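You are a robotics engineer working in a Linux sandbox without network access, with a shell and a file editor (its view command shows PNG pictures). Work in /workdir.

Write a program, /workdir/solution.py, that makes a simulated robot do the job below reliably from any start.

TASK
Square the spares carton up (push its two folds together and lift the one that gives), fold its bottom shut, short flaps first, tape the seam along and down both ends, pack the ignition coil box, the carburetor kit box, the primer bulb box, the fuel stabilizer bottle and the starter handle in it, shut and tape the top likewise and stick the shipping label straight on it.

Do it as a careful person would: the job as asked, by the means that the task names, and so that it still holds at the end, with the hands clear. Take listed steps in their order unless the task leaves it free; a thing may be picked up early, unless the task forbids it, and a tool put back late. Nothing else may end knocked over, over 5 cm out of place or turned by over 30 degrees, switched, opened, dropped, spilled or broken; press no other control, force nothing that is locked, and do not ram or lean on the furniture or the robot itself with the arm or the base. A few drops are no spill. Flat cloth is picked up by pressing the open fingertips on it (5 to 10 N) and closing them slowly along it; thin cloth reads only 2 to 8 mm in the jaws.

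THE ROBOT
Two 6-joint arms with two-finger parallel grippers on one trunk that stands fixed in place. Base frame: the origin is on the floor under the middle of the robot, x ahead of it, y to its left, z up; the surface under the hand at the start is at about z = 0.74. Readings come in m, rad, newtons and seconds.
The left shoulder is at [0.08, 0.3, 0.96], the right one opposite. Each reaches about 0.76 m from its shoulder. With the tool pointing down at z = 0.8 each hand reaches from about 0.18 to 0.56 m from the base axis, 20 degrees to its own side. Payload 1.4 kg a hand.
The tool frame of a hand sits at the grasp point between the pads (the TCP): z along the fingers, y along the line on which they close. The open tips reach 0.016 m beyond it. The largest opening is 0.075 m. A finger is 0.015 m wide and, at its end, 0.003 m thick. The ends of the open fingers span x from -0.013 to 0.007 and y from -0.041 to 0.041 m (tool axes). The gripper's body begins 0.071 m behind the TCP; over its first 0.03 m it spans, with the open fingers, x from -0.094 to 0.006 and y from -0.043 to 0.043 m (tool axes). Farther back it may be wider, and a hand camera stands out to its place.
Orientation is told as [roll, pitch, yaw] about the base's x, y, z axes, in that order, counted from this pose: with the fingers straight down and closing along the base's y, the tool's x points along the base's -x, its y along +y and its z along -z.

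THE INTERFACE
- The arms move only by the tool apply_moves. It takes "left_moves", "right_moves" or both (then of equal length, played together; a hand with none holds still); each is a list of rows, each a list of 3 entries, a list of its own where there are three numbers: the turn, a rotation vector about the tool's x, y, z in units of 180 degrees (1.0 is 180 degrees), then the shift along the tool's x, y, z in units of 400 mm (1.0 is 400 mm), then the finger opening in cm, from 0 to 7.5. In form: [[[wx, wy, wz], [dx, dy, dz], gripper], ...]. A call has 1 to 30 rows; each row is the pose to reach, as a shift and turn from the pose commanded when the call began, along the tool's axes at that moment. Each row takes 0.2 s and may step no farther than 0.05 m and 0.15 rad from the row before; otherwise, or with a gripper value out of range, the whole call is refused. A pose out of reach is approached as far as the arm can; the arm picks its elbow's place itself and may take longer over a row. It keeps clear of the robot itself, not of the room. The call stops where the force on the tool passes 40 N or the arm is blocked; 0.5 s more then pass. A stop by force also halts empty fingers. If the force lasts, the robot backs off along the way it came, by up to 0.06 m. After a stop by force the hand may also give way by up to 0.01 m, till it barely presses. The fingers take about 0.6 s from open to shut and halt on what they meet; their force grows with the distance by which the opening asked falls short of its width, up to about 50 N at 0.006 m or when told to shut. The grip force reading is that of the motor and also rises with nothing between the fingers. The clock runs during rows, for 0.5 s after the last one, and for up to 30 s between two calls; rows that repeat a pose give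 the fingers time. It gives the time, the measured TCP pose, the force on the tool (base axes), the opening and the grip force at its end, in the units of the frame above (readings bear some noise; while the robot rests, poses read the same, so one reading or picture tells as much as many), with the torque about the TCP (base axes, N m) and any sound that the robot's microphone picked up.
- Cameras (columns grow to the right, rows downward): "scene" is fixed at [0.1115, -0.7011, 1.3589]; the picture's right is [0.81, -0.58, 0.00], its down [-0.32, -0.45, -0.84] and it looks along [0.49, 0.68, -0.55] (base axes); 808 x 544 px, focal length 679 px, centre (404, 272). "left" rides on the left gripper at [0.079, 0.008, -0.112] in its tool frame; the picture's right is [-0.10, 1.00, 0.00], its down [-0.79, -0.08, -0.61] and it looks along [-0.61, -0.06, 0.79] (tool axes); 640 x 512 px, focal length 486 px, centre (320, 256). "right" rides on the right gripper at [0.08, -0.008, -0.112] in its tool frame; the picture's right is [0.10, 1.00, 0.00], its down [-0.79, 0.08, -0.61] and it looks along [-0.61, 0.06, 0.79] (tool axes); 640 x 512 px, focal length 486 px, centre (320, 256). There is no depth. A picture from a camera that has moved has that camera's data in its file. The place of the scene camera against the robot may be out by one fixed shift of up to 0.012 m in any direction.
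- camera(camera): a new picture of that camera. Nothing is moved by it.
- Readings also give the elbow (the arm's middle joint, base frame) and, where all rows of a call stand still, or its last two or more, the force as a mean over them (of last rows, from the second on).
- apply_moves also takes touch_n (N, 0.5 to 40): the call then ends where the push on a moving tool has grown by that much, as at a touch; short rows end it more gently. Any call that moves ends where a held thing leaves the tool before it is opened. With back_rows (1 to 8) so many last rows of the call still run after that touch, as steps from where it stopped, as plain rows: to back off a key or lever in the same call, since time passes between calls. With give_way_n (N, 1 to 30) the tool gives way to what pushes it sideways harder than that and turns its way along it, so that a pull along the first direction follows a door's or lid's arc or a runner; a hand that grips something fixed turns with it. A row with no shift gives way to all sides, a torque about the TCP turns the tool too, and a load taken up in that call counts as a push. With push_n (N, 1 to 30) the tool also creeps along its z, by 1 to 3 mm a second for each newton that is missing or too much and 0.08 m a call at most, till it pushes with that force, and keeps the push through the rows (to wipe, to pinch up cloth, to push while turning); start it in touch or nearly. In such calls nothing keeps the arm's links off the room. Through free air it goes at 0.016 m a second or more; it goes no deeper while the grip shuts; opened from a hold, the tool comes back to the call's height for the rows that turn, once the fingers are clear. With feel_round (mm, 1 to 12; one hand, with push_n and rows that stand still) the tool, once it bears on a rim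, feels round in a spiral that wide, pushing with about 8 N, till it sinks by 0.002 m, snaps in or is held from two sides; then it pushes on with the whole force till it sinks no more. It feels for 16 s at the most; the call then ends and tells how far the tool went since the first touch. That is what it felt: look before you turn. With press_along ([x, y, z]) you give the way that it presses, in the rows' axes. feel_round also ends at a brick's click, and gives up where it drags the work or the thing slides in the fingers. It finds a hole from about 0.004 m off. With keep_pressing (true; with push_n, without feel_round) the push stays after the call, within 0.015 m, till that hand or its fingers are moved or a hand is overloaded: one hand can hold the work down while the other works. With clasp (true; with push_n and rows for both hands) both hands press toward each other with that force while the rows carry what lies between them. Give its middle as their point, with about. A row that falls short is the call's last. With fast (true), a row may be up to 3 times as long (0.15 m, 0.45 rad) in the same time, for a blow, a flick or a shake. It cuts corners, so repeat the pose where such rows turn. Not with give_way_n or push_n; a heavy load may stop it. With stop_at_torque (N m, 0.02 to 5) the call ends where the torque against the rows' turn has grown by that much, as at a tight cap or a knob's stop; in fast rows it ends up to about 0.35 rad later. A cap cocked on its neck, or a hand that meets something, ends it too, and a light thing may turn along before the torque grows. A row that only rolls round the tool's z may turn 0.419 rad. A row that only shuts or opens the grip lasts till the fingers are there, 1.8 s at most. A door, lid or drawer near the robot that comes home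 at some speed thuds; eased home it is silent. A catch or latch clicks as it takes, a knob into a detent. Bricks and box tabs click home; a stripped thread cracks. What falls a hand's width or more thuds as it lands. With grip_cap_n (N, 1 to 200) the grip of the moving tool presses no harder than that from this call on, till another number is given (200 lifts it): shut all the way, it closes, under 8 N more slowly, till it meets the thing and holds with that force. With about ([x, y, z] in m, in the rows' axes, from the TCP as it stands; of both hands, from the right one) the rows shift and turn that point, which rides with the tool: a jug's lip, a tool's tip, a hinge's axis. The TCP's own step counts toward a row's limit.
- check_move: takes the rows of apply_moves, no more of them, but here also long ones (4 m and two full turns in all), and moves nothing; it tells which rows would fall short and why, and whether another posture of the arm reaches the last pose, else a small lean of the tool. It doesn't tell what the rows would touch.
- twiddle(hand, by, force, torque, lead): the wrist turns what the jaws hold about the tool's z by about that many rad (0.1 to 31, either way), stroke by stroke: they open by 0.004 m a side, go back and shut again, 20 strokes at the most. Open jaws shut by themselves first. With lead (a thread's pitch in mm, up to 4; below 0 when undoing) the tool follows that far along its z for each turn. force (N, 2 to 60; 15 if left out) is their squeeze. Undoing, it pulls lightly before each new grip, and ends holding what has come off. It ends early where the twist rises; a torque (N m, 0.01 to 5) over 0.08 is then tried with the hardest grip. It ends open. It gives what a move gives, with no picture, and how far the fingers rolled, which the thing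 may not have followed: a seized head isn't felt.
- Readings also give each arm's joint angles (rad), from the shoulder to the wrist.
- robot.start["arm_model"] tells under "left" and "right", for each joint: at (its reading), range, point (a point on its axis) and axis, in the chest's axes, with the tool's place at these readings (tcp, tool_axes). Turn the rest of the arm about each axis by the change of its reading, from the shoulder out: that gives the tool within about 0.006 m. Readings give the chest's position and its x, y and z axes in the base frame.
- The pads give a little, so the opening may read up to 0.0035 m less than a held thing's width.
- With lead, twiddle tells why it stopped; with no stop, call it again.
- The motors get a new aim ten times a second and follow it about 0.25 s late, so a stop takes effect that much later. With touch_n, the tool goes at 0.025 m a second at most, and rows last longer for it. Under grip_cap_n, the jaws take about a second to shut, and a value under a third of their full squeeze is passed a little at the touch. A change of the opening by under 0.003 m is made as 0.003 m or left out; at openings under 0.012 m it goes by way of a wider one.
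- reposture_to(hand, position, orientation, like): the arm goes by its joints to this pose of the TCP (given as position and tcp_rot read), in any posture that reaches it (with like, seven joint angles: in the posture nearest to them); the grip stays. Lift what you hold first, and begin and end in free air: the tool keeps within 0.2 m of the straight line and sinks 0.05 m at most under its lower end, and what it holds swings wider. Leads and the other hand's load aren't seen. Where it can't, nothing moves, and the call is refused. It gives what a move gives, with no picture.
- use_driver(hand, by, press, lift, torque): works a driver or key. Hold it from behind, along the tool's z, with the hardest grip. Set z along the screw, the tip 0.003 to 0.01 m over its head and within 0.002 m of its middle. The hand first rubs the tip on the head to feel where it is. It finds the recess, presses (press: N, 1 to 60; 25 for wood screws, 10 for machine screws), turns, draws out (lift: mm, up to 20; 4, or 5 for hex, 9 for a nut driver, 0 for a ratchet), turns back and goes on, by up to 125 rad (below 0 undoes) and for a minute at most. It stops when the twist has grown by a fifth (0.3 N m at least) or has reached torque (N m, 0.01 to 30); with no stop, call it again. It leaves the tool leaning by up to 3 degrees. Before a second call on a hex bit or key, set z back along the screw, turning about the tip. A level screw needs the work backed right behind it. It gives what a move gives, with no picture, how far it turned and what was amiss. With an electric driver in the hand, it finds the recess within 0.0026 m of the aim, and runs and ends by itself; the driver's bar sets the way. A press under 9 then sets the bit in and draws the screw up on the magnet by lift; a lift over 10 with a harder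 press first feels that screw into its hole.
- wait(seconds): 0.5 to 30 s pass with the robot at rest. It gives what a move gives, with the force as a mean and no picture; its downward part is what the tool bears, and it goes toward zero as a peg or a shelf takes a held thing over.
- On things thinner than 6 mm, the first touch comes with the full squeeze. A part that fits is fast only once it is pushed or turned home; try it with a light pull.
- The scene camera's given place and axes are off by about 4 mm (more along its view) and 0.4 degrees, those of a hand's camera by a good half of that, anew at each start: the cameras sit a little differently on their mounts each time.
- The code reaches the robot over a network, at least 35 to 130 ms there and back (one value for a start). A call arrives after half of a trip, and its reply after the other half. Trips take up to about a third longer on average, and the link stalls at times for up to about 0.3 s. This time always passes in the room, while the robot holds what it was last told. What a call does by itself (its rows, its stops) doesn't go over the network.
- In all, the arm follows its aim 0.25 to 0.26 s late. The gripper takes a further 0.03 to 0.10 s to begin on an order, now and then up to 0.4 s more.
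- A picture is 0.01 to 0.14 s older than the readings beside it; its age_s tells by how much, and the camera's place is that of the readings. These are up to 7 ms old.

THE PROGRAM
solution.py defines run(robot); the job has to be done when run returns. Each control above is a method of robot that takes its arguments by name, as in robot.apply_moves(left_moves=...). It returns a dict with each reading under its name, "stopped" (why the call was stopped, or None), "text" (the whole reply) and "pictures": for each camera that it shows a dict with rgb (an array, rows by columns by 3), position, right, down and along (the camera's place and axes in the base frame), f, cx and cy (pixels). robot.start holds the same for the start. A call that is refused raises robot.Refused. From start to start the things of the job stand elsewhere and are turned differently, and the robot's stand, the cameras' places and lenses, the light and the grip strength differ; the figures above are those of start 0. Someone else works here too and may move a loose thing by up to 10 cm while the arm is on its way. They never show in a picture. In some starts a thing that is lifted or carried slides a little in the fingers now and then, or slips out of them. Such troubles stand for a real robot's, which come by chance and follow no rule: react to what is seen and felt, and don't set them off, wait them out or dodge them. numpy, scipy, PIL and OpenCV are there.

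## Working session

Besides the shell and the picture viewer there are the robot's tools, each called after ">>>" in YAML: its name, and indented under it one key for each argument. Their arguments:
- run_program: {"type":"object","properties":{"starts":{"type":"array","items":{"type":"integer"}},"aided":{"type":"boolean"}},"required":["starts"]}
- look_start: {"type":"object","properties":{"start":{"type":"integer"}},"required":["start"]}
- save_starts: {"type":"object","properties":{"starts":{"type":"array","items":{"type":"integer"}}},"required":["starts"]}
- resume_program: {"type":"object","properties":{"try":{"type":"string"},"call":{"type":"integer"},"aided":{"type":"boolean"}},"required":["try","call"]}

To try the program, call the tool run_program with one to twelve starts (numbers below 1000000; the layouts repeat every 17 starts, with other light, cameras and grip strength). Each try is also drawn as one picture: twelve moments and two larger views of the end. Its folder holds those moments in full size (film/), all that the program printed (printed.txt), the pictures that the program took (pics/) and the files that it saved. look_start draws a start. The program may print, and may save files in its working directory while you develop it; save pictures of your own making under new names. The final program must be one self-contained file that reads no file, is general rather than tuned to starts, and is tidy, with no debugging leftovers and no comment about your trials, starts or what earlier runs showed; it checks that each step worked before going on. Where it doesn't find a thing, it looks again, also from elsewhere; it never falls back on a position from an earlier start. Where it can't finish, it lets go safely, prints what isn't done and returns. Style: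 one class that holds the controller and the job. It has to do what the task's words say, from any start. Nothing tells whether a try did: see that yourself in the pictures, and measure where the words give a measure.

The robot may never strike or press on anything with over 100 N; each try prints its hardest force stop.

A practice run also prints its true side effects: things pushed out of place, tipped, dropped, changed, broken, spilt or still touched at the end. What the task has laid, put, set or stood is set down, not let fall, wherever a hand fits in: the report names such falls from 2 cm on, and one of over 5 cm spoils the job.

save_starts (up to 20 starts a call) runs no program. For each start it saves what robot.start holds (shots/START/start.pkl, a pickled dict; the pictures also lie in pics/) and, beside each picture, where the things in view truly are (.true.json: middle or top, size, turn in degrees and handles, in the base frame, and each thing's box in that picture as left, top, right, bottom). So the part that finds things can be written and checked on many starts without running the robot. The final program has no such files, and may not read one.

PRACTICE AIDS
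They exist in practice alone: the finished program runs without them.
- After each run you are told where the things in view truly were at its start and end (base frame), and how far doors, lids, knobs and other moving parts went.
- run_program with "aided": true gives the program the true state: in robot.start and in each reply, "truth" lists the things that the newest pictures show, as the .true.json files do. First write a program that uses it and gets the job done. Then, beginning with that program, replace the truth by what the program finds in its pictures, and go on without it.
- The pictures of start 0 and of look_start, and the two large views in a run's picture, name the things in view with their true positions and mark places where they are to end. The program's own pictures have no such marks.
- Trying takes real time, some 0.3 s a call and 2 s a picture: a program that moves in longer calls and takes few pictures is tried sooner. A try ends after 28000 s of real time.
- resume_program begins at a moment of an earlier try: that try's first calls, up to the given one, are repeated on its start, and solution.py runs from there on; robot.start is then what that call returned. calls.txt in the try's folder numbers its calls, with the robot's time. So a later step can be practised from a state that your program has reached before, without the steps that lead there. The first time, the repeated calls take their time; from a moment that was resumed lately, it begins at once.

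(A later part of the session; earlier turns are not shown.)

```bash
cd /workdir && cat src/a_geo.py src/b_things.py
```

```text
"""Squares a flat carton up, shuts and tapes its bottom, packs it, shuts and tapes its top and labels it."""
import re
from functools import cache, reduce
from itertools import product
from types import SimpleNamespace

import cv2
import numpy as np
from scipy.optimize import least_squares
from scipy.spatial.transform import Rotation

HANDS = ("left", "right")
SIDE = {"left": 1, "right": -1}
OTHER = {"left": "right", "right": "left"}
X, Y, UP = np.eye(3)
ZERO = np.zeros(3)
DOWN = np.diag([-1.0, 1.0, -1.0])
CUBE = np.array(list(product((-1, 0, 1), repeat=3)))
TABLE = 0.74

# The arms: which of the seven readings are real joints, how stiff they are (N m / rad), the lag that
# their friction leaves (rad) and how far they give beyond what their motors read (rad / N m).
JOINTS = [0, 1, 3, 4, 5, 6]
STIFFNESS = np.array([80.0, 80.0, 80.0, 10.0, 10.0, 10.0])
FRICTION = np.array([0.007, 0.007, 0.010, 0.009, 0.007, 0.009])
FLEX = np.radians([0.09, 0.09, 0.12, 0.3, 0.3, 0.3])
TIP = np.array([-0.003, 0.0, 0.016])
COLUMN, ARM_BALLS = np.array([0.06, 0.3, 0.0]), 11


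# ---------------------------------------------------------------- geometry

def vec(*values):
    return np.array(values, float)


def norm(v):
    return np.linalg.norm(v, axis=-1)


def unit(v):
    return v / (norm(v)[..., None] + 1e-12)


def sin(degrees):
    return np.sin(np.radians(degrees))


def cos(degrees):
    return np.cos(np.radians(degrees))


def wrap(degrees, period=360):
    return (degrees + period / 2) % period - period / 2


def heading(v):
    return np.degrees(np.arctan2(v[1], v[0]))


def level(degrees):
    """The level unit vector with this heading."""
    return vec(cos(degrees), sin(degrees), 0)


def turn(rotvec):
    return Rotation.from_rotvec(rotvec).as_matrix()


def about(axis, degrees):
    return turn(np.multiply.outer(np.radians(degrees), axis))


def rotvec_of(R):
    return Rotation.from_matrix(R).as_rotvec()


def frame(z, x):
    """The axes with z as given and x as near to the given as can be."""
    z = unit(z)
    x = unit(x - z * (x @ z))
    return np.stack([x, np.cross(z, x), z], 1)


def box_distance(points, boxes):
    """Signed distances of points (..., 3) from boxes (centre, axes, half sizes): (..., boxes)."""
    centre, axes, half = (np.array(part) for part in zip(*boxes))
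    local = points @ axes.transpose(1, 0, 2).reshape(3, -1) - np.einsum("bi,bij->bj", centre, axes).ravel()
    out = np.abs(local.reshape(*points.shape[:-1], -1, 3)) - half
    beyond = np.maximum(out, 0)
    return np.sqrt(np.einsum("...i,...i", beyond, beyond)) + np.minimum(out.max(-1), 0)


def moved(boxes, origin, axes):
    return [(origin + axes @ c, axes @ R, half) for c, R, half in boxes]


# ---------------------------------------------------------------- arms

def make_arm(model, chest, chest_axes):
    """An arm's geometry in the base frame, with its errors: joint offsets (6), base shift (3), camera mount (6)."""
    axis = unit(np.array(model["axis"])[JOINTS] @ chest_axes)
    return SimpleNamespace(
        at=np.array(model["at"])[JOINTS], range=np.array(model["range"])[JOINTS],
        point=np.array(model["point"])[JOINTS] @ chest_axes + chest, axis=axis,
        skew=np.array([np.cross(np.eye(3), a) for a in axis]),
        tcp=np.array(model["tcp"]) @ chest_axes + chest,
        tool=Rotation.from_matrix((np.array(model["tool_axes"]) @ chest_axes).T).as_matrix(), error=np.zeros(15))


def forward(arm, q):
    """For joint angles (n, 6): the tool's places and axes, and a point on each joint's axis and its direction."""
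    d = np.atleast_2d(q) - arm.at
    R, t = np.broadcast_to(np.eye(3), (len(d), 3, 3)), np.zeros((len(d), 3))
    points, axes = [], []
    for i, K in enumerate(arm.skew):
        points.append(R @ arm.point[i] + t)
        axes.append(R @ arm.axis[i])
        R = R @ (np.eye(3) + np.sin(d[:, i, None, None]) * K + (1 - np.cos(d[:, i, None, None])) * (K @ K))
        t = points[-1] - R @ arm.point[i]
    return R @ arm.tcp + t, R @ arm.tool, np.stack(points, 1), np.stack(axes, 1)


def inverse(arm, p, R):
    """Joint angles for tool poses (n, 3), (n, 3, 3) in closed form, and how far inside their ranges they lie."""
    p, R = np.atleast_2d(p), R.reshape(-1, 3, 3)
    across, z0 = arm.axis[1], arm.tool[:, 2]
    out0 = np.cross(across, UP)

    def planar(v):
        return v @ out0 + 1j * v[2]

    wrist0 = arm.point[5] + arm.axis[5] * ((arm.point[4] - arm.point[5]) @ arm.axis[5])
    upper, fore = planar(arm.point[2] - arm.point[1]), planar(arm.point[3] - arm.point[2])
    wrist = p + R @ (arm.tool.T @ (wrist0 - arm.tcp)) - arm.point[0]
    swing = np.arctan2(wrist[:, 1], wrist[:, 0])
    out = np.stack([np.cos(swing), np.sin(swing), 0 * swing], 1)
    z = R[:, :, 2]
    pitch = -np.angle(((z * out).sum(1) + 1j * z[:, 2]) / planar(z0))
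    span = ((wrist * out).sum(1) + 1j * wrist[:, 2] - planar(wrist0 - arm.point[3]) * np.exp(-1j * pitch)
            - planar(arm.point[1] - arm.point[0]))
    stretch = (abs(span) ** 2 - abs(upper) ** 2 - abs(fore) ** 2) / (2 * abs(upper) * abs(fore))
    elbow = np.arccos(np.clip(stretch, -1, 1)) + np.angle(fore / upper)
    shoulder = -np.angle(span / (upper + fore * np.exp(-1j * elbow)))
    yaw = np.arcsin(np.clip((z * np.cross(UP, out)).sum(1), -1, 1)) - np.arcsin(z0 @ across)
    link = planar(arm.axis[4]) * np.exp(-1j * pitch)
    link = out * link.real[:, None] + UP * link.imag[:, None]
    roll = np.angle((arm.axis[4] @ (arm.tool[:, 0] + 1j * arm.tool[:, 1])) / (link * (R[:, :, 0] + 1j * R[:, :, 1])).sum(1))
    q = arm.at + np.stack([
        np.sign(arm.axis[0, 2]) * (swing - np.arctan2(out0[1], out0[0])), shoulder, elbow, pitch - shoulder - elbow,
        yaw * np.sign(np.cross(arm.axis[4], z0) @ across), roll * np.sign(arm.axis[5] @ z0)], 1)
    middle = arm.range.mean(1)
    q = (q - middle + np.pi) % (2 * np.pi) - np.pi + middle
    margin = np.minimum(q - arm.range[:, 0], arm.range[:, 1] - q).min(1)
    return q, np.min([margin, 1.2 * (0.99 - stretch), 3 * (norm(wrist[:, :2]) - 0.06)], 0)


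def joint_torques(points, axes, at, force):
    """The torques about the joints of a force (n, 3) that acts at (n, 3)."""
    return (np.cross(axes, at[:, None] - points) * np.reshape(force, (-1, 1, 3))).sum(2)


def own_weight(arm, q):
    """The torques of the arm's own weight about its joints."""
    p, R, P, A = forward(arm, q)
    lumps = np.stack([(P[:, 1] + P[:, 2]) / 2, P[:, 2], (P[:, 2] + P[:, 3]) / 2, P[:, 3], P[:, 4], P[:, 5],
                      p + R @ vec(-0.04, 0, -0.08)], 1)
    mass = (vec(2, 2, 3, 3, 4, 5, 6) > np.arange(6)[:, None]) * vec(1, 0.4, 0.6, 0.4, 0.4, 0.4, 0.7)
    lever = mass @ lumps - mass.sum(1)[:, None] * P
    return -9.81 * (A[..., 0] * lever[..., 1] - A[..., 1] * lever[..., 0])


def hand_balls(side, opening):
    """Balls (x, y, z, radius) in the tool's axes that fill the hand; the first four are the fingertips."""
    gap = opening / 200
    balls = [(x, s * (gap + 0.0015), 0.0135, 0.0025) for s in (-1, 1) for x in (-0.006, 0.0)]
    for z, back, radius in ((0.003, -0.011, 0.003), (-0.008, -0.016, 0.004), (-0.02, -0.03, 0.006),
                            (-0.034, -0.05, 0.008), (-0.048, -0.068, 0.01), (-0.062, -0.086, 0.011)):
        for x in np.linspace(back + radius, 0.006 - radius, int((0.006 - back) / (2.6 * radius)) + 1):
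            balls += [(x, s * (gap + radius), z, radius) for s in (-1, 1)]
    balls += [(x, y, -0.086, 0.017) for x in (-0.079, -0.044, -0.009) for y in (-0.029, 0, 0.029)]
    balls += [(-0.044, 0, -0.115, 0.034), (-0.044, 0, -0.15, 0.034)]
    balls += [(0.01, side * 0.004, -0.125, 0.012), (0.035, side * 0.006, -0.125, 0.009),
              (0.058, side * 0.007, -0.124, 0.009), (0.087, side * 0.008, -0.123, 0.021)]
    return np.array(balls)


def arm_balls(arm, q, carried):
    """Centres (n, m, 3) and radii (m) of the balls that fill the hand with what it carries, and the arm."""
    p, R, P, A = forward(arm, q)
    upper, fore = P[:, 2] - P[:, 1], P[:, 3] - P[:, 2]
    crank = 0.06 * unit(np.cross(fore, A[:, 1]))
    wrist = p + R @ vec(-0.044, 0, -0.167)
    links = [P[:, 1] + f * upper for f in (0.3, 0.55, 0.8, 1.0)]
    links += [P[:, 2] + f * fore + (1 - f) * crank for f in (0.2, 0.4, 0.6, 0.8, 1.0)]
    links += [(P[:, 3] + wrist) / 2, wrist + 0.055 * unit(P[:, 4] - wrist)]
    centres = np.concatenate([p[:, None] + carried[:, :3] @ R.transpose(0, 2, 1), np.stack(links, 1)], 1)
    return centres + arm.error[6:9], np.r_[carried[:, 3], 0.04, 0.04, 0.04, 0.048, 0.048, np.full(6, 0.038)]


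def tool_turns(step=10, rolls=24):
    """Tool orientations spread evenly over all that point down or about level."""
    count = int(41253 / step ** 2)
    height = 1 - 2 * (np.arange(count) + 0.5) / count
    aims = [frame(level(137.508 * i) * np.sqrt(1 - h * h) + h * UP, X + 0.01 * Y) for i, h in enumerate(height) if h < 0.1]
    return (np.array(aims)[:, None] @ turn(np.outer(np.arange(rolls) * 2 * np.pi / rolls, UP))).reshape(-1, 3, 3)


def touching(point, normal, R):
    """The TCP's place at which the shut fingertips, turned as R (..., 3, 3), touch a face at this point."""
    reach = 0.004 * np.abs(normal @ R[..., 0].T) + 0.003 * np.abs(normal @ R[..., 1].T)
    return point - R @ TIP + np.multiply.outer(reach, normal)


# ---------------------------------------------------------------- the things of the job

LENGTH, WIDTH, HEIGHT, CARD, FLAP = 0.21, 0.15, 0.096, 0.0035, 0.075
FLAT = vec((LENGTH + WIDTH) / 2 + CARD, HEIGHT / 2 + FLAP, 1)
BOTTOM, TOP = 0, 1
LONG, SHORT = (0, 2), (1, 3)
CREASE = (0.3, 0.23)
FURNITURE = [(vec(0.5, 0, TABLE - 0.05), np.eye(3), vec(0.6, 0.9, 0.05)),
             (vec(0.05, 0, 0.8), np.eye(3), vec(0.125, 0.445, 0.065)),
             (vec(0, 0, 1.3), np.eye(3), vec(0.05, 0.05, 0.5))]

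# The tape gun as it lies on its side: x from the handle to the roller, z up from the table. The roller's middle is
# given as it sags when the gun is held by its handle.
ROLLER, ROLLER_RADIUS = vec(0.1425, -0.048, 0.024), 0.012
ROLL, HANDLE = vec(0.039, 0.008, 0.031), vec(-0.0875, -0.0185, 0.0285)
GUN_BOXES = [(HANDLE, np.eye(3), vec(0.066, 0.011, 0.017)), (ROLL, np.eye(3), vec(0.05, 0.05, 0.027)),
             (vec(0.115, -0.027, 0.028), about(UP, -40), vec(0.047, 0.017, 0.028))]
GUN_BALLS = np.array([(*(HANDLE + x * X), 0.018) for x in (-0.05, -0.02, 0.01, 0.04)]
                     + [(*(ROLL + 0.036 * level(a) + z * UP), 0.018) for a in range(0, 360, 45) for z in (-0.012, 0.012)]
                     + [(*(ROLLER + vec(x, y, z)), 0.012) for x, y in ((0, 0), (-0.022, 0.016), (-0.045, 0.025))
                        for z in (-0.011, 0.007, 0.021)])
GUN_GRASP = vec(-0.04, -0.0185, 0.023), np.diag([1.0, -1.0, -1.0])

# How far the tape goes down the ends, and how the gun's nose leads (degrees) along the run from the seam's middle.
LEGS, LEANS = 0.031, ([-0.14, -0.1, -0.02, 0.1, 0.135], [5, 0, -5, -45, -52])


def make_spare(size, slot, stretch, squeeze=15):
    size = vec(*size)
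    balls = np.c_[CUBE[1::3] * (size - size[2]) / 2 + size[2] / 2 * UP, np.full(9, size[2] / 2 + 0.002)]
    return SimpleNamespace(size=size, slot=vec(*slot), stretch=stretch, width=size[1], squeeze=squeeze, weight=0.7,
                           middle=size[2] / 2 * UP, balls=balls)


# The spares in the order of packing: the size (the jaws close along y), the place on the carton's floor (along,
# across, up), the stretch of x on which to grip, and how hard. What is tall goes to the middle, so that the
# short flaps can be creased down into the carton.
SPARES = {"carburetor kit box": make_spare((0.075, 0.048, 0.024), (-0.045, -0.032, 0), (-0.024, 0.024)),
          "fuel stabilizer bottle": make_spare((0.088, 0.044, 0.026), (0.046, -0.032, 0), (-0.026, 0.006)),
          "ignition coil box": make_spare((0.085, 0.052, 0.036), (0, 0.031, 0), (-0.02, 0.02)),
          "starter handle": make_spare((0.078, 0.044, 0.02), (0, -0.034, 0.026), (0, 0), 25),
          "primer bulb box": make_spare((0.05, 0.04, 0.032), (0, 0.031, 0.036), (-0.008, 0.008))}
WARES = SPARES | {"tape gun": SimpleNamespace(width=0.023, squeeze=200, weight=4.5, middle=vec(0.022, -0.006, 0.028), balls=GUN_BALLS)}

# The label's feeder has its front toward -y, and the label juts out over it.
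LABEL, LABEL_END, PEEL = vec(0.076, 0.114, 0), vec(0, -0.083, 0.075), vec(0, -0.072, 0.054)
PINCH, LABEL_ASIDE = 0.014, 0.028
LABEL_BOX = (LABEL_END + LABEL[1] / 2 * Y, np.eye(3), LABEL / 2 + 0.0002 * UP)
SHAPES = {name: [(spare.size[2] / 2 * UP, np.eye(3), spare.size / 2)] for name, spare in SPARES.items()}
SHAPES["starter handle"] = [(vec(0, 0.012, 0.01), np.eye(3), vec(0.039, 0.01, 0.01)),
                            (vec(0, -0.01, 0.01), np.eye(3), vec(0.0105, 0.012, 0.008))]
SHAPES["tape gun"] = GUN_BOXES
SHAPES["label feeder"] = [(0.0375 * UP, np.eye(3), vec(0.06, 0.059, 0.0375)), LABEL_BOX]
SHAPES["leaflet"] = [(vec(0, -0.048, 0.133), about(X, 70), vec(0.21, 0.141, 0.003)),
                     (vec(0, 0.03, 0.09), np.eye(3), vec(0.15, 0.065, 0.09))]
SHAPES["unknown"] = [(vec(0.3, 0, 0.8), np.eye(3), vec(0.8, 0.9, 0.05)), (vec(0.7, 0, 0.8), np.eye(3), vec(0.36, 0.9, 0.2))]


def disc(centre, radius, half_height):
    return [(centre, about(UP, a), vec(radius * cos(11), radius * sin(15), half_height)) for a in range(0, 180, 30)]


# What the things look like: their parts, each with its colours. The first colour tells the thing from the others.
LOOKS = {name: [([(*SHAPES[name][0][:2], SHAPES[name][0][2] - 0.0006)], key + " grey white")]
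         for name, key in zip(SPARES, ("green", "red", "blue", "dark", "orange card"))}
LOOKS["fuel stabilizer bottle"] = [([(vec(-0.01, 0, 0.013), np.eye(3), vec(0.0335, 0.0215, 0.0105)),
                                     (vec(0.0335, 0, 0.013), np.eye(3), vec(0.0095, 0.0087, 0.008))], "red grey white"),
                                   ([(vec(-0.01, 0, 0.025), np.eye(3), vec(0.0245, 0.0137, 0.001))], "white")]
LOOKS["starter handle"] = [([(vec(0, 0.012, 0.0115), np.eye(3), vec(0.0365, 0.0085, 0.005))]
                            + [(vec(s * 0.005, -0.008, 0.011), about(UP, -s * 17), vec(0.005, 0.012, 0.005)) for s in (-1, 1)], "dark")]
LOOKS["leaflet"] = [(SHAPES["leaflet"][:1], "white card")]
LOOKS["label feeder"] = [([(vec(0, 0.003, 0.0365), np.eye(3), vec(0.0575, 0.053, 0.036)), LABEL_BOX], "dark grey white"),
                         ([LABEL_BOX], "white")]
LOOKS["tape gun"] = [([(HANDLE, np.eye(3), vec(0.065, 0.01, 0.015))], "red"), (disc(ROLL, 0.053, 0.024), "card red orange")]


def make_thing(origin, axes):
    return SimpleNamespace(origin=origin, axes=axes)


def make_carton(origin, axes, skew=90.0):
    """A carton: x along it, z to its top, the front wall at +y. Flaps: bottom and top of front, right, back, left."""
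    return SimpleNamespace(origin=origin, axes=axes, skew=skew, flaps=np.zeros((2, 4)), taped=())


def altered(thing, **changes):
    return SimpleNamespace(**{**vars(thing), **changes})


def shifted(thing, change):
    """The thing, shifted by x, y and turned about the upright by so many degrees."""
    return altered(thing, origin=thing.origin + vec(*change[:2], 0), axes=about(UP, change[2]) @ thing.axes)


def bent(carton, end, flaps, angle):
    angles = carton.flaps.copy()
    angles[end, list(flaps)] = angle
    return altered(carton, flaps=angles)


def walls(carton):
    """For each wall: its middle, the direction along it, the direction into the carton and half its length."""
    rise = WIDTH * vec(cos(carton.skew), -sin(carton.skew), 0)
    a, b = -LENGTH / 2 * X, LENGTH / 2 * X
    corners = carton.origin + (np.array([a, b, b + rise, a + rise, a]) - rise / 2) @ carton.axes.T
    along = unit(np.diff(corners, axis=0))
    inward = np.cross(along, carton.axes[:, 2])
    return (corners[:-1] + corners[1:]) / 2 - inward * CARD / 2, along, inward, vec(LENGTH, WIDTH, LENGTH, WIDTH) / 2


def flap_frame(carton, end, wall, angle):
    """A flap's hinge, the direction from there to its edge, and its outer face's normal."""
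    middle, _, inward, _ = walls(carton)
    out = (2 * end - 1) * carton.axes[:, 2]
    hinge = middle[wall] + out * (HEIGHT / 2 - CARD * (wall % 2))
    return hinge, out * cos(angle) + inward[wall] * sin(angle), out * sin(angle) - inward[wall] * cos(angle)


def panels(carton):
    """The four walls, the four bottom flaps and the four top flaps as boxes."""
    middle, along, inward, half = walls(carton)
    z, rim = carton.axes[:, 2], HEIGHT / 2 - CARD * (np.arange(4) % 2)
    boxes = [(middle[i], np.stack([along[i], z, inward[i]], 1), vec(half[i], rim[i], CARD / 2)) for i in range(4)]
    for end, i in product((BOTTOM, TOP), range(4)):
        out, c, s = (2 * end - 1) * z, cos(carton.flaps[end, i]), sin(carton.flaps[end, i])
        edge = out * c + inward[i] * s
        boxes.append((middle[i] + out * rim[i] + edge * FLAP / 2, np.stack([along[i], edge, out * s - inward[i] * c], 1),
                      vec(half[i] - 0.003, FLAP / 2, CARD / 2)))
    return boxes


def lowest(boxes):
    return min(c[2] - np.abs(R[2]) @ half for c, R, half in boxes)


def standing(carton, **changes):
    """The carton, changed, at the height at which it rests on the table."""
    carton = altered(carton, **changes)
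    return altered(carton, origin=carton.origin + (TABLE - lowest(panels(carton))) * UP)


def flat_carton(x, y, bearing):
    """The carton as it lies flat on its front wall; the fold that gives points along the bearing."""
    return standing(make_carton(vec(x, y, 0), about(UP, bearing) @ about(X, -90), 2.0))


def opened(carton, skew):
    """The carton with its walls at this angle and its front wall where it was."""
    return altered(carton, skew=skew, origin=carton.origin + walls(carton)[0][0] - walls(altered(carton, skew=skew))[0][0])


def parts_of(name, thing):
    """What a thing looks like where it is: boxes and their colours."""
    if name == "carton":
        return [(panels(thing), "card")]
    return [(moved(boxes, thing.origin, thing.axes), colours) for boxes, colours in LOOKS[name]]


def lying(name, spot, axes, floor=TABLE):
    """A thing that is turned so and rests on a floor, with its origin over the spot."""
    return make_thing(vec(*spot[:2], floor - lowest(moved(SHAPES[name], ZERO, axes))), axes)


def twins(name, thing):
    """The poses in which a spare looks much as in this one."""
    flipped = altered(thing, origin=thing.origin + thing.axes @ (0.024 * Y * (name == "starter handle")))
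    return [shifted(thing, (0, 0, 90)), shifted(flipped, (0, 0, 180))] * bool(name in SPARES and thing.axes[2, 2] > 0.5)


def apart(a, b):
    """How far two poses of a small thing differ."""
    return norm(a.origin - b.origin) + 0.04 * norm(rotvec_of(a.axes.T @ b.axes))


def gripping(thing, grasp):
    """The tool's pose for a grasp, which is its place and axes in the thing's own."""
    return thing.origin + thing.axes @ grasp[0], thing.axes @ grasp[1]


def gun_pose(grasp, roller, travel, lean):
    """The tool pose that puts the roller here, rolling along travel, with the gun's nose leading by lean degrees."""
    axes = frame(np.cross(UP, travel), travel * sin(lean) - UP * cos(lean))
    return gripping(make_thing(roller - axes @ ROLLER, axes), grasp)


def seam(carton, toward=150):
    """The middle of the carton's upper face, and the direction along it."""
    along = level(heading(carton.axes[:, 0]))
    return carton.origin + (HEIGHT + CARD) / 2 * UP, along * np.sign(along @ level(toward))


def tape_way(carton):
    """The roller's way up one end, along the seam and down the other: runs from the middle, places, normals."""
    top, along = seam(carton)
    half, chamfer, way = LENGTH / 2 + CARD, 0.006, []
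    for s in (-1, 1):
        corner, part = top + s * (half - chamfer) * along - chamfer * UP, []
        for a in (0, 30, 60, 90):
            normal = UP * cos(a) + s * along * sin(a)
            part.append((s * (half - chamfer + 0.02 * np.radians(a)), corner + (chamfer + ROLLER_RADIUS) * normal, normal))
        part.append((part[-1][0] + s * (LEGS - chamfer), part[-1][1] - (LEGS - chamfer) * UP, normal))
        way += part[::s]
    runs, places, normals = (np.array(part) for part in zip(*way))
    fine = np.arange(runs[0], runs[-1], 0.001)
    places, normals = (np.stack([np.interp(fine, runs, part) for part in v.T], 1) for v in (places, normals))
    return fine, places, unit(normals)
```

```bash
cd /workdir && cat src/c_see.py
```

```text
# ---------------------------------------------------------------- pictures

# A tint is log(red / green) + i log(blue / green). Colours: the hue, seen from the table's tint, and the
# strengths between which a pixel comes to count.
TABLE_TINT, GREY_TINT = -0.05 - 0.08j, 0.08 + 0.09j
COLOURS = {"blue": (130, 0.1, 0.4), "green": (-150, 0.12, 0.4), "red": (0, 0.25, 0.6), "orange": (-47, 0.5, 0.75),
           "card": (-41, 0.03, 0.36)}
EDGE = np.r_[np.linspace(0.04, 0.16, 10), 0, -np.linspace(0.16, 0.04, 10)]

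# How far off the arms, the scene camera and a thing's pose may be, and how far from a model edges are sought.
ARM_SPREAD, SCENE_SPREAD = np.repeat([0.02, 0.02, 0.01, 0.002, 0.004], 3), np.repeat([0.007, 0.006], 3)
POSE_SPREAD = vec(0.03, 0.03, 15)
NEAR = (0.012, 0.007, 0.004, 0.004)
FAR = (0.03, 0.02) + NEAR


def ramp(value, low, high):
    return np.clip((value - low) / (high - low), 0, 1)


def camera_pose(shot):
    axes = np.array([shot["right"], shot["down"], shot["along"]]).T
    return np.array(shot["position"]), Rotation.from_matrix(axes).as_matrix()


def project(picture, points):
    """The pixels (..., 2) of points (..., 3), and their depths."""
    local = (points - picture.eye) @ picture.axes
    return picture.centre + picture.focal * local[..., :2] / np.maximum(local[..., 2:], 0.01), local[..., 2]


def blocked(eye, points, boxes, reach=np.inf):
    """Whether the rays from the eye through the points meet a box within reach (1 is as far as the point)."""
    centre, axes, half = (np.array(part) for part in zip(*boxes))
    start = np.einsum("...bi,bij->...bj", eye[..., None, :] - centre, axes)
    rays = np.einsum("ni,bij->nbj", points - eye, axes) + 1e-12
    a, b = (-half - start) / rays, (half - start) / rays
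    near, far = np.minimum(a, b).max(2), np.maximum(a, b).min(2)
    return ((near < far) & (far > 0) & (near < reach)).any(1)


def shadow(picture, hulls):
    """The pixels that convex bodies cover, each given by its corners."""
    cover = np.zeros((2 * picture.centre[::-1]).astype(int), np.uint8)
    for corners in hulls:
        pixels, depth = project(picture, corners)
        if depth.min() > 0.01:
            cv2.fillConvexPoly(cover, cv2.convexHull(np.clip(pixels, -9000, 9000).astype(np.int32)), 1)
    return cover


def develop(rgb, cover):
    """A picture's four layers: two of tint as against a usual table's, light, and whether it is uncovered."""
    logs = np.log(cv2.GaussianBlur(rgb.astype(np.float32), (0, 0), 0.9) + 8)
    red, blue = logs[..., 0] - logs[..., 1], logs[..., 2] - logs[..., 1]
    red = np.where(logs[..., 0] > np.log(255), np.maximum(red, -0.7 * blue), red)
    layers = [red - TABLE_TINT.real, blue - TABLE_TINT.imag, logs.mean(2) - 4.4, 2 - 4 * cover.astype(np.float32)]
    return np.clip(128.5 + 80 * np.dstack(layers), 0, 255).astype(np.uint8)


def balance(picture, table):
    """Makes a developed picture's tint and light count from those of the table."""
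    red, blue, light, free = (picture.image.transpose(2, 0, 1) - np.float32(128)) / 80
    unclipped = ramp(light, 1.135, 1.1)
    red, blue = (red - table.real) * unclipped, (blue - table.imag) * unclipped
    bare = (np.exp(-(red ** 2 + blue ** 2) / 0.002) * unclipped * (free > 0) * (light > -0.2))[::8, ::8] + 1e-6
    lit = bare * light[::8, ::8]
    local = (cv2.GaussianBlur(lit, (0, 0), 3) + 0.01 * lit.sum() / bare.sum()) / (cv2.GaussianBlur(bare, (0, 0), 3) + 0.01)
    picture.image[..., :3] = np.clip(128.5 + 80 * np.dstack([red, blue, light - cv2.resize(local, light.shape[::-1])]), 0, 255)


def table_tint(pictures, spots):
    """The most common tint near the usual that developed pictures show at these spots of the table."""
    shown = [tones(picture, project(picture, spots[None, ~blocked(picture.eye, spots, FURNITURE[1:], 1)])[0])
             for picture in pictures]
    tints = np.concatenate([[0]] + [tint[(np.abs(tint) < 0.2) & (light < 1.08)] for _, tint, light in shown])
    table = np.median(tints.real) + 1j * np.median(tints.imag)
    for _ in range(6):
        table = np.average(tints, weights=np.exp(-np.abs(tints - table) ** 2 / 0.002))
    return complex(table)


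def sample(image, pixels):
    """An image's values at pixels (n, m, 2); 0 outside it."""
    return cv2.remap(image, np.clip(pixels, -9, 9999).astype(np.float32) - 0.5, None, cv2.INTER_LINEAR)


def tones(picture, pixels):
    """Which of the pixels (n, m, 2) can be seen, and the tint and light of those."""
    values = sample(picture.image, pixels)
    seen = values[..., 3] == 255
    red, blue, light, _ = (values[seen].T - np.float32(128)) / 80
    return seen, red + 1j * blue, light


def likeness(picture, pixels, colours):
    """How much the pixels (n, m, 2) look like one of these colours, from 0 to 1; nan where they can't be seen."""
    (seen, tint, light), values, maps = tones(picture, pixels), np.full(pixels.shape[:2], np.nan, np.float32), []
    pale = ramp(np.abs(tint - 0.8 * GREY_TINT), 0.28, 0.18)
    grey = ramp((tint * np.conj(GREY_TINT)).real / abs(GREY_TINT) ** 2, 0.2, 0.8)
    for colour in colours.split():
        if colour in COLOURS:
            hue, low, high = COLOURS[colour]
            maps.append(ramp(np.abs(tint), low, high) * ramp(np.abs(wrap(np.angle(tint, deg=True) - hue)), 36, 20))
        elif colour == "table":
            maps.append(ramp(np.abs(tint), 0.11, 0.06) * ramp(light, -0.9, -0.5))
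        elif colour == "bare":
            maps.append(ramp(np.abs(tint), 0.065, 0.03) * ramp(light, -0.9, -0.5))
        else:
            maps.append(pale * {"grey": grey, "white": ramp(light, 0.06, 0.26), "dark": grey * ramp(light, -0.2, -0.55)}[colour])
    values[seen] = np.max(maps, 0)
    return values


def box_points(boxes, which, places):
    centre, axes, half = (np.array(part)[which] for part in zip(*boxes))
    return centre + np.einsum("nij,nj->ni", axes, places * half)


def outline(picture, boxes, others):
    """Points on the outline of boxes that the others don't hide.

    For each: the box, the place in it (-1 to 1 each way), the pixel and the outward normal."""
    which, places, ways = [], [], []
    for i, (centre, axes, half) in enumerate(boxes):
        eye, step = (picture.eye - centre) @ axes, 9 * max(norm(picture.eye - centre), 0.2) / picture.focal
        for a, b, c in product(range(3), (-1, 1), (-1, 1)):
            count = int(2 * half[a] / step + 0.5)
            if count and (b * eye[a - 1] > half[a - 1]) != (c * eye[a - 2] > half[a - 2]):
                edge = np.zeros((count, 3))
                edge[:, a], edge[:, a - 1], edge[:, a - 2] = (2 * np.arange(count) + 1) / count - 1, b, c
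                which, places, ways = which + [i] * count, places + list(edge), ways + [axes[:, a]] * count
    which, places, ways = np.array(which, int), np.reshape(places, (-1, 3)), np.reshape(ways, (-1, 3))
    points = box_points(boxes, which, places)
    pixels, depth = project(picture, points)
    out = unit(np.cross(ways, points - picture.eye))
    out *= (np.sign((out * (points - box_points(boxes, which, 0))).sum(1)) * depth / picture.focal)[:, None]
    keep = (depth > 0.04) & (np.abs(pixels - picture.centre) < picture.centre - 4).all(1)
    for beyond, among, reach in ((0.3, boxes, np.inf), (5, boxes, np.inf), (0, others, 0.98)):
        keep[keep] = ~blocked(picture.eye, (points + beyond * out)[keep], among, reach)
    return which[keep], places[keep], pixels[keep], unit(out[keep] @ picture.axes[:, :2])


def find_edges(picture, colours, pixels, normals, reach):
    """How far along the normals the colours end (nan where they don't), and which points can be seen at all."""
    steps = np.arange(-reach - 5, reach + 5.1, 0.5)
    profiles = likeness(picture, pixels[:, None] + normals[:, None] * steps[:, None], colours)
    drop = np.lib.stride_tricks.sliding_window_view(profiles, len(EDGE), 1) @ EDGE
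    best = np.nan_to_num(drop - 0.25 * np.abs(steps[10:-10]) / reach, nan=-1).argmax(1)
    return np.where(drop[np.arange(len(best)), best] > 0.35, steps[10:-10][best], np.nan), ~np.isnan(drop[:, 2 * reach])


def fit(build, guess, spread, pictures, reaches, others, expected=0):
    """Fits a model to the edges in pictures. build(values) gives its parts and may move the cameras.

    Gives the values, the share of the outline in sight that lies on an edge, and that outline's length in points."""
    values = np.array(guess, float)
    for reach in (*reaches, None):
        matches, good, seen = [], 0, 0
        for (k, (boxes, colours)), picture in product(enumerate(build(values)), pictures):
            which, places, pixels, normals = outline(picture, boxes, others)
            if len(which):
                scale = picture.focal / max(norm(boxes[0][0] - picture.eye), 0.15)
                far = max(3, round((reach or 0.006) * scale))
                offsets, visible = find_edges(picture, colours, pixels, normals, far)
                ok = ~np.isnan(offsets)
                good, seen = good + (visible & (np.abs(offsets) < max(2, 0.003 * scale))).sum(), seen + visible.sum()
                targets = (pixels * normals).sum(1) + offsets
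                matches.append((k, picture, which[ok], places[ok], normals[ok], targets[ok], np.full(ok.sum(), far / 4)))
        if reach is None or not matches:
            return values, good / max(seen, 1), seen

        def misses(trial):
            parts = build(trial)
            return np.concatenate([(project(picture, box_points(parts[k][0], which, places))[0] * normals).sum(1) - targets
                                   for k, picture, which, places, normals, targets, _ in matches])

        miss, scales = misses(values), np.concatenate([match[-1] for match in matches])
        slopes = np.stack([misses(values + 1e-3 * step) - miss for step in np.diag(spread)], 1) * 1e3
        change = np.zeros(len(values))
        for _ in range(8):
            weighted = slopes.T / (1 + ((miss + slopes @ change) / scales) ** 2) / np.maximum(2 * scales, 3) ** 2
            change = -np.linalg.solve(weighted @ slopes + np.eye(len(values)), weighted @ miss + (values - expected) / spread)
        values = values + change * spread


def search(parts, middle, face, pictures, others, reach, bearings, random):
    """The likeliest changes (x, y, turn about the middle) that bring parts to where the pictures show them.

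    face: axes whose third is the way in which the thing chiefly shows. What the other boxes cover doesn't count."""
    marks, free = [], [1 - shadow(picture, [c + (CUBE * (half + 0.004)) @ R.T for c, R, half in others]) for picture in pictures]
    for boxes, colours in parts[::-1]:
        boxes = moved(boxes, -vec(*middle[:2], TABLE), np.eye(3))
        inside = box_points(boxes, np.arange(100) % len(boxes), random.uniform(-0.9, 0.9, (100, 3)))
        local = inside @ face
        width = 0.012 + 0.04 * np.ptp(local, axis=0).max()
        ring = random.uniform(local.min(0) - 2 * width * (1 - UP), local.max(0) + 2 * width * (1 - UP), (1500, 3)) @ face.T
        ring = ring[np.abs(box_distance(ring, boxes).min(1) - width) < width / 2][:50]
        marks += [(inside, colours, 1), (ring, colours, -0.5)]
    marks += [(inside, colours.split()[0], 1), (ring, "table", face[2, 2] ** 2)]
    cell = 0.55 * width
    count, rim = int(reach / cell), int(max(norm(points[:, :2]).max() for points, _, _ in marks) / cell) + 1
    grid = cell * np.moveaxis(np.mgrid[-count - rim:count + rim + 1, -count - rim:count + rim + 1], 0, -1)

    @cache
    def evidence(colours, height):
        """The sums over the pictures of likeness and of sight, each to be multiplied by the normal of the face seen."""
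        world, total = np.dstack([middle[:2] + grid, np.full(grid.shape[:2], TABLE + 1.5 * cell * height)]), 0
        for picture, mask in zip(pictures, free):
            view, pixels = (picture.eye - world) / (picture.eye[2] - TABLE), project(picture, world)[0]
            like = likeness(picture, pixels, colours) - 0.3
            sight = ~np.isnan(like) * sample(mask, pixels) / np.maximum(norm(view), 0.5) ** 3
            total = total + np.float32(view) * np.float32([np.nan_to_num(like) * sight, sight])[..., None]
        return total

    size, found = 2 * count + 1, []
    scores = np.zeros((len(bearings), size, size), np.float32)
    for score, axes in zip(scores, about(UP, bearings)):
        for points, colours, weight in marks:
            cells = np.round(points @ axes.T / vec(cell, cell, 1.5 * cell)).astype(int) + [rim, rim, 0]
            layers = {k: evidence(colours, k) @ np.float32(axes @ face[:, 2]) for k in set(cells[:, 2])}
            layers = {k: like / (np.abs(sight) + 0.5) for k, (like, sight) in layers.items()}
            score += weight / len(points) * sum(layers[k][i:i + size, j:j + size] for i, j, k in cells)
        score[(middle[:2] + grid[rim:-rim, rim:-rim]) @ (axes @ face)[:2, 2] > 0.01] = -9
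    for _ in range(6):
        k, i, j = np.unravel_index(scores.argmax(), scores.shape)
        found.append(np.r_[grid[i + rim, j + rim], bearings[k]])
        scores[np.abs(wrap(bearings - bearings[k])) < 45, max(i - 5, 0):i + 6, max(j - 5, 0):j + 6] = -9
    return found
```

```bash
cd /workdir && cat src/d_move.py
```

```text
class Packer:
    """The controller of both arms, and the job."""

    def __init__(self, robot):
        self.robot, self.reading = robot, robot.start
        chest, chest_axes = np.array(self.reading["chest position"]), np.array(self.reading["chest axes"])
        self.arm = {h: make_arm(self.reading["arm_model"][h], chest, chest_axes) for h in HANDS}
        self.hand = {h: SimpleNamespace(grip=7.5) for h in HANDS}
        self.turns, self.random, self.failures = tool_turns(), np.random.default_rng(0), 0
        self.things, self.carton, self.maybe, self.scene_error, self.tints = {}, None, [], np.zeros(6), {}
        self.table = self.across = self.slanted = None
        self.heard, self.bad_runs, self.empty_grip = "", 0, 0.0
        self.fallen, self.homes, self.sealed = None, {}, set()
        for h in HANDS:
            (p, R), (eye, axes) = self.read_pose(h), camera_pose(self.reading["pictures"][h])
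            self.arm[h].mount = (eye - p) @ R, R.T @ axes
            self.hold(h)
            self.resync(h)

    # ------------------------------------------------------------ where the arms are

    def angles(self, h):
        return np.array(self.reading[h + "_joint angles"])[JOINTS]

    def commanded(self, h):
        """The pose that the motors are aiming at, from the torques that they give."""
        arm, q = self.arm[h], self.angles(h)
        p, _, P, A = forward(arm, q)
        torques = joint_torques(P, A, p, self.reading[h + "_ft_force"]) + A @ self.reading[h + "_wrist_torque"]
        p, R, _, _ = forward(arm, q - torques / STIFFNESS)
        return p[0], R[0]

    def read_pose(self, h):
        turned = Rotation.from_euler("xyz", self.reading[h + "_tcp_rot"]).as_matrix()
        return np.array(self.reading[h + "_position"]), turned @ DOWN

    def load_torques(self, h, q, push):
        """The torques about the joints of what the hand carries and of the answer to its push."""
        hand = self.hand[h]
        p, R, P, A = forward(self.arm[h], q)
        return joint_torques(P, A, p + R @ hand.middle, -hand.weight * UP) - joint_torques(P, A, p + R @ hand.contact, push)

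    def posture(self, h):
        """The joint angles as they truly are."""
        arm, q = self.arm[h], self.angles(h)
        return q + arm.error[:6] + FLEX * (own_weight(arm, q) + self.load_torques(h, q, self.hand[h].push))[0]

    def pose_at(self, h, q):
        p, R, _, _ = forward(self.arm[h], q)
        return p[0] + self.arm[h].error[6:9], R[0]

    def pose(self, h):
        return self.pose_at(h, self.posture(h))

    def aim(self, h):
        return self.pose_at(h, self.hand[h].q)

    def point(self, h):
        """Where the point that the hand works with is."""
        p, R = self.pose(h)
        return p + R @ self.hand[h].contact

    def felt(self, h):
        """The force with which the hand pushes, from how far it has stayed behind its aim."""
        hand = self.hand[h]
        p, R, P, A = forward(self.arm[h], hand.q)
        levers = np.cross(A[0], p + R @ hand.contact - P[0]) / (STIFFNESS * FRICTION)[:, None]
        return hand.push + np.linalg.lstsq(levers, (hand.q - self.posture(h)) / FRICTION, rcond=None)[0]

    def solve(self, h, p, R):
        return inverse(self.arm[h], p - self.arm[h].error[6:9], R)

    def resync(self, h):
        hand = self.hand[h]
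        hand.push, hand.lag, hand.trim = ZERO, np.zeros(6), np.zeros(6)
        hand.q, hand.command = self.posture(h), self.read_pose(h)

    def hold(self, h, name=None, grasp=None):
        """Notes what a hand holds, and how."""
        hand = self.hand[h]
        hand.load, hand.grasp, hand.weight, hand.middle, hand.contact, hand.held = name, grasp, 0.0, ZERO, TIP, np.zeros((0, 4))
        if name in WARES:
            ware, (place, axes) = WARES[name], grasp
            hand.weight, hand.middle = ware.weight, (ware.middle - place) @ axes
            hand.contact = (ROLLER - place) @ axes if name == "tape gun" else TIP
            hand.held = np.c_[(ware.balls[:, :3] - place) @ axes, ware.balls[:, 3]]

    def held_thing(self, h, grasp=None):
        (p, R), (place, axes) = self.pose(h), grasp or self.hand[h].grasp
        return make_thing(p - R @ axes.T @ place, R @ axes.T)

    def check_holds(self):
        """Notes what has left a hand as lying on the table below it."""
        for h, hand in self.hand.items():
            if hand.load in WARES and self.reading[h + "_width"] < WARES[hand.load].width - 0.012:
                name, thing = hand.load, self.held_thing(h)
                self.things[name], self.fallen = lying(name, thing.origin, about(UP, heading(thing.axes[:, 0]))), (name, h)
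                self.hold(h)
                raise RuntimeError(f"the {name} has slipped out of the {h} hand")
            if hand.load == "label" and self.reading[h + "_grasp_force"] < 1.12 * self.empty_grip:
                self.hold(h)
                raise RuntimeError("the label isn't between the fingers")

    # ------------------------------------------------------------ moving

    def play(self, rows, **options):
        """Runs {hand: (postures, grips, pushes)}, with aims that make up for load, friction and the arms' errors."""
        aims, lags = {}, {}
        for h, (q, grip, push) in rows.items():
            arm, hand = self.arm[h], self.hand[h]
            load, lags[h] = self.load_torques(h, q, push), [hand.lag]
            for step in np.diff(q, axis=0, prepend=[hand.q]):
                lags[h].append(np.clip(lags[h][-1] + step / 0.002, -1, 1))
            motors = (q - arm.error[:6] - FLEX * (own_weight(arm, q) + load) - load / STIFFNESS
                      + FRICTION * lags[h][1:] + hand.trim)
            p, R, _, _ = forward(arm, np.clip(motors, arm.range[:, 0] + 0.01, arm.range[:, 1] - 0.01))
            aims[h] = np.r_[[hand.command[0]], p], np.r_[[hand.command[1]], R]
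        shifts = {h: np.diff(p, axis=0) for h, (p, _) in aims.items()}
        turns = {h: rotvec_of(R[:-1].transpose(0, 2, 1) @ R[1:]) for h, (_, R) in aims.items()}
        parts = np.max([np.maximum(norm(shifts[h]) / 0.048, norm(turns[h]) / 0.145) for h in rows], 0).astype(int) + 1
        index, share = np.repeat(np.arange(len(parts)), parts), np.concatenate([np.arange(1, n + 1) / n for n in parts])
        aims = {h: (p[index] + shifts[h][index] * share[:, None], R[index] @ turn(turns[h][index] * share[:, None]))
                for h, (p, R) in aims.items()}
        first = 0
        while first < len(index):
            steps = {}
            for h, (p, R) in aims.items():
                p0, R0 = self.hand[h].command
                steps[h] = rotvec_of(R0.T @ R[first:first + 30]) / np.pi, (p[first:first + 30] - p0) @ R0 / 0.4
            wide = np.flatnonzero(np.max([norm(w) for w, _ in steps.values()], 0) > 0.9)
            count = wide[0] if len(wide) else min(30, len(index) - first)
            self.reading = self.robot.apply_moves(**options, **{
                h + "_moves": [[w[k].tolist(), d[k].tolist(), float(rows[h][1][index[first + k]])] for k in range(count)]
                for h, (w, d) in steps.items()})
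            self.heard += " ".join(re.findall("heard: .*", self.reading["text"]))
            short = re.search(r"out of reach.*?row (\d+)", self.reading["text"])
            first += int(short[1]) if short else count
            for h, (q, grip, push) in rows.items():
                hand, k = self.hand[h], index[first - 1]
                hand.q, hand.grip, hand.push, hand.lag = q[k], grip[k], push[k], lags[h][k + 1]
                hand.command = aims[h][0][first - 1], aims[h][1][first - 1]
            reset = [h for h in HANDS if self.reading["stopped"] or f"{h} hand out of reach" in self.reading["text"]]
            for h in reset:
                self.resync(h)
            self.check_holds()
            if reset:
                return False
        return True

    def move(self, ways, speed=0.12, hold=0, strict=True, **options):
        """Moves along straight lines through {hand: [(p, R, grip, push), ...]}; what is left out or None stays."""
        last = {h: (*self.aim(h), self.hand[h].grip, self.hand[h].push) for h in ways}
        rows = {h: [] for h in ways}
        for i in range(max(len(way) for way in ways.values())):
            ends = {}
            for h, way in ways.items():
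                given = (*way[min(i, len(way) - 1)], None, None, None)
                ends[h] = [old if new is None else new for old, new in zip(last[h], given)]
            turns = {h: rotvec_of(last[h][1].T @ ends[h][1]) for h in ways}
            count = 1 + int(max(max(norm(ends[h][0] - last[h][0]) / (0.2 * speed), norm(turns[h]) / min(0.12, 2 * speed),
                                    norm(ends[h][3] - last[h][3]) / 2.5) for h in ways))
            for h, share in product(ways, np.arange(1, count + 1) / count):
                (p0, R0, _, f0), (p1, _, grip, f1) = last[h], ends[h]
                rows[h].append((p0 + (p1 - p0) * share, R0 @ turn(turns[h] * share), grip, f0 + (f1 - f0) * share))
            last = ends
        for h in ways:
            p, R, grip, push = (np.array(part) for part in zip(*rows[h] + rows[h][-1:] * hold))
            q, margin = self.solve(h, p, R)
            if margin.min() < min(-0.04, margin[0] - 0.02):
                raise RuntimeError(f"the {h} hand can't reach where it has to go")
            rows[h] = q, grip, push
        if not self.play(rows, **options) and strict:
            raise RuntimeError(self.reading["stopped"] or "a hand fell short of its way")

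    def settle(self, *hands, within=0.0012):
        """Trims the aims till the hands have come to rest where they should."""
        for _ in range(3):
            rows = {}
            for h in hands:
                hand, (p, R) = self.hand[h], self.aim(h)
                if norm(self.point(h) - p - R @ hand.contact) > within:
                    miss = hand.q - self.posture(h)
                    hand.trim = hand.trim + np.where(np.abs(miss) > 0.0015, miss, 0)
                    rows[h] = np.array([hand.q] * 2), [hand.grip] * 2, np.array([hand.push] * 2)
            if not rows or not self.play(rows):
                return

    def nudge(self, h, shift=ZERO, grip=None, push=None, **options):
        self.move({h: [(self.aim(h)[0] + shift, None, grip, push)]}, **options)

    def wait(self, seconds):
        self.reading = self.robot.wait(seconds=seconds)

    # ------------------------------------------------------------ keeping clear

    def obstacles(self, *without):
        things = {name: moved(SHAPES[name], thing.origin, thing.axes) for name, thing in self.things.items()}
        things["carton"] = panels(self.carton) if self.carton else []
        return FURNITURE + [box for name, boxes in things.items() if name not in without for box in boxes]

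    def balls(self, h, q=None, grip=None):
        hand = self.hand[h]
        carried = np.r_[hand_balls(SIDE[h], hand.grip if grip is None else grip), hand.held]
        return arm_balls(self.arm[h], hand.q if q is None else q, carried)

    @staticmethod
    def gaps(balls, boxes, other=None):
        """How far each ball (n, m) is from the boxes and from the other arm's balls."""
        centres, radii = balls
        low, high = centres.min((0, 1)) - 0.09, centres.max((0, 1)) + 0.09
        near = [b for b in boxes if (np.abs(b[0] - (low + high) / 2) < (high - low) / 2 + np.abs(b[1]) @ b[2]).all()]
        gap = box_distance(centres, near).min(-1) if near else np.full(centres.shape[:2], 0.1)
        if other is not None:
            there, sizes = other[0][0], other[1]
            square = (centres ** 2).sum(-1)[..., None] - 2 * centres @ there.T + (there ** 2).sum(-1)
            gap = np.minimum(gap, (np.sqrt(np.maximum(square, 0)) - sizes).min(-1) - 0.008)
        hand = centres[:, :-ARM_BALLS]
        columns = np.hypot(hand[..., 0] - COLUMN[0], np.abs(hand[..., 1]) - COLUMN[1]) - 0.075
        gap[:, :-ARM_BALLS] = np.minimum(gap[:, :-ARM_BALLS], columns + np.maximum(hand[..., 2] - 1.05, 0))
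        return gap - radii

    def ease(self, h, p, R, grip, boxes, touched=(), other=None):
        """Rates tool poses: 1 and more is at ease, under 0 is out of reach or in the way of something.

        The fingertips may touch the boxes named so, and the rest of the hand needs less room the nearer it is to them."""
        q, margin = self.solve(h, p, R)
        rating = (margin - 0.02) / 0.12
        for chunk in np.array_split(np.flatnonzero(rating > 0), 1 + (rating > 0).sum() // 200):
            if len(chunk):
                balls = self.balls(h, q[chunk], grip)
                away = norm(balls[0][0][:, None] - balls[0][0][:4]).min(1)
                need = np.minimum(0.002 + 0.2 * away, 0.015)
                room = np.minimum(self.gaps(balls, boxes, other) / np.maximum(need, 0.006),
                                  np.where(away > 0, (self.gaps(balls, touched) + 0.001) / need, 9))
                rating[chunk] = np.minimum(rating[chunk], room.min(1))
        return rating

    def best(self, h, stages, costs, grip=0):
        """The best candidate and its worth. A stage: the candidates' poses, the boxes to avoid and to touch, other balls."""
        rating, costs = np.full(len(costs), 1.3), costs + 0.15 * min(self.failures, 4) * self.random.random(len(costs))
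        for p, R, *_ in stages:
            rating = np.minimum(rating, (self.solve(h, p, R)[1] - 0.02) / 0.12)
        order = np.argsort(costs - rating)
        order = order[rating[order] > 0]
        found, worth = None, -np.inf
        for first in range(0, len(order), 150):
            keep = order[first:first + 150]
            for p, R, *around in stages:
                keep = keep[(rating[keep] > 0) & (rating[keep] - costs[keep] > worth)]
                if len(keep):
                    rating[keep] = np.minimum(rating[keep], self.ease(h, p[keep], R[keep], grip, *around))
            for k in keep[rating[keep] > 0]:
                if rating[k] - costs[k] > worth:
                    found, worth = k, rating[k] - costs[k]
        return found, worth

    def share(self, options, stages_of):
        """The best of several options {hand: its part in a job}, with each hand's candidate, and its worth."""
        found, worth = None, -np.inf
        for option in options:
            alone = {h: self.best(h, *stages_of(option, h)) for h in option}
            first = min(option, key=lambda h: alone[h][1])
            picks, least = {first: alone[first][0]}, alone[first][1]
            if least > worth and OTHER[first] in option:
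                k, (stages, costs) = picks[first], stages_of(option, OTHER[first])
                others = [self.balls(first, self.solve(first, p[k], R[k])[0], 0) for p, R, *_ in stages_of(option, first)[0]]
                picks[OTHER[first]], second = self.best(OTHER[first], [(*s, other) for s, other in zip(stages, others)], costs)
                least = min(least, second)
            if least > worth:
                found, worth = (option, picks), least
        return found, worth

    def route(self, h, goal, grip, without=()):
        """Postures that lead to the goal posture clear of everything, or None."""
        start, boxes, other = self.hand[h].q, self.obstacles(*without), self.balls(OTHER[h])
        grip, limits = max(grip, self.hand[h].grip), self.arm[h].range
        ends = self.balls(h, np.array([start, goal]), grip)
        end_gaps = self.gaps(ends, boxes, other)

        def line(a, b):
            return np.linspace(a, b, int(np.abs(b - a).max() / 0.04) + 2)[1:]

        def margins(q):
            return inverse(self.arm[h], *forward(self.arm[h], q)[:2])[1]

        def free(a, b):
            balls = self.balls(h, line(a, b), grip)
            need = np.min([gap - 0.002 + 0.15 * norm(balls[0] - at) for at, gap in zip(ends[0], end_gaps)], 0)
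            clear = (self.gaps(balls, boxes, other) > np.minimum(need, 0.022)).all(1)
            return np.logical_and.accumulate(clear & (margins(line(a, b)) > min(0.08, least) - 0.01))

        def backed_off(q):
            p, R = self.pose_at(h, q)
            shifts = [d * way for d in (0.04, 0.08, 0.15) for way in (UP, -R[:, 2], unit(UP - R[:, 2]))]
            near, margin = self.solve(h, p + np.array(shifts), np.array([R] * len(shifts)))
            return [[q]] + [[q, n] for n in near[margin > 0.02] if free(q, n)[-1]]

        def length(nodes):
            return np.abs(np.diff(nodes, axis=0) * vec(2, 2, 1.5, 1, 1, 0.8)).max(1).sum()

        def grow(tree, toward):
            branch = min(tree, key=lambda way: np.abs(way[-1] - toward).sum())
            steps = free(branch[-1], toward)
            if steps.any():
                tree.append(branch + [line(branch[-1], toward)[steps][-1]])
            return steps[-1]

        def search():
            trees = backed_off(start), backed_off(goal)
            for way in sorted((a + [b[-1]] + b[::-1] for a, b in product(*trees)), key=length):
                if all(free(a, b)[-1] for a, b in zip(way, way[1:])):
                    return way
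            for i in range(400):
                a, b = trees[i % 2], trees[1 - i % 2]
                around = (a[-1][-1], (start + goal) / 2)[self.random.integers(2)] + vec(0, -0.15, -0.15, 0.15, 0, 0)
                grow(a, np.clip(self.random.normal(around, 0.45), limits[:, 0] + 0.05, limits[:, 1] - 0.05))
                if grow(b, a[-1][-1]):
                    return trees[0][-1] + trees[1][-1][::-1]
            return None

        least = margins(np.array([start, goal])).min()
        if free(start, goal)[-1]:
            return line(start, goal)
        way, found = search(), []
        while way and len(way) > 1:
            skip = next((k for k in range(len(way) - 1, 1, -1) if free(way[0], way[k])[-1]), 1)
            found, way = found + list(line(way[0], way[skip])), way[skip:]
        return np.array(found) if found else None

    def travel(self, h, p, R, grip=None, without=()):
        """Takes a hand to a pose through free air."""
        hand = self.hand[h]
        grip = hand.grip if grip is None else grip
        goal, margin = self.solve(h, p, R)
        for _ in range(3):
            way = self.route(h, goal[0], grip, without) if margin[0] > -0.02 else None
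            if way is None:
                break
            way = np.r_[[hand.q], way]
            places, axes, _, _ = forward(self.arm[h], way)
            steps = np.max([norm(np.diff(places, axis=0)) / 0.045, np.abs(np.diff(way, axis=0)).max(1) / 0.14,
                            norm(rotvec_of(axes[:-1].transpose(0, 2, 1) @ axes[1:])) / 0.135], 0)
            run = np.r_[0, np.cumsum(steps + 1e-9)]
            at = np.r_[np.linspace(0, max(run[-1] - 0.4, 0), int(run[-1]) + 2)[1:], run[-1]]
            q = np.stack([np.interp(at, run, joint) for joint in way.T], 1)
            hand.trim = np.zeros(6)
            if self.play({h: (q, [grip] * len(q), np.zeros((len(q), 3)))}):
                return
        raise RuntimeError(f"the {h} hand found no free way")

    def reach(self, ways):
        """Takes the hands to the beginnings of their ways on the carton, in whichever order works."""
        for first in sorted(ways, key=lambda h: norm(self.aim(OTHER[h])[0] - ways[h][0][0]), reverse=True):
            if len(ways) > 1 and self.route(first, self.solve(first, *ways[first][0][:2])[0][0], ways[first][0][2]) is not None:
                break
        else:
            self.park(OTHER[first])
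        for h in sorted(ways, key=lambda h: h != first):
            self.travel(h, *ways[h][0][:3])
        self.check_carton()

    def back_off(self, h):
        """Takes a hand's push off, and the hand a little way back from what it touches."""
        (p, R), ways = self.pose(h), unit(np.delete(CUBE, 13, 0))
        worth = ways @ unit(UP - R[:, 2] - unit(self.hand[h].push))
        for distance in (0.01, 0.02, 0.04):
            q, margin = self.solve(h, p + distance * ways, np.array([R] * len(ways)))
            gaps = self.gaps(self.balls(h, q), self.obstacles(), self.balls(OTHER[h])).min(1)
            worth = worth + 40 * np.minimum(gaps, 0.015) + 20 * np.minimum(margin, 0)
        self.move({h: [(p, R, None, ZERO), (p + 0.04 * ways[worth.argmax()],)]}, speed=0.05, strict=False)

    def park(self, h):
        out = 35 * SIDE[h]
        self.travel(h, COLUMN * vec(1, SIDE[h], 1) + 0.25 * level(out) + 1.05 * UP, about(UP, out) @ about(Y, -25) @ DOWN)
```

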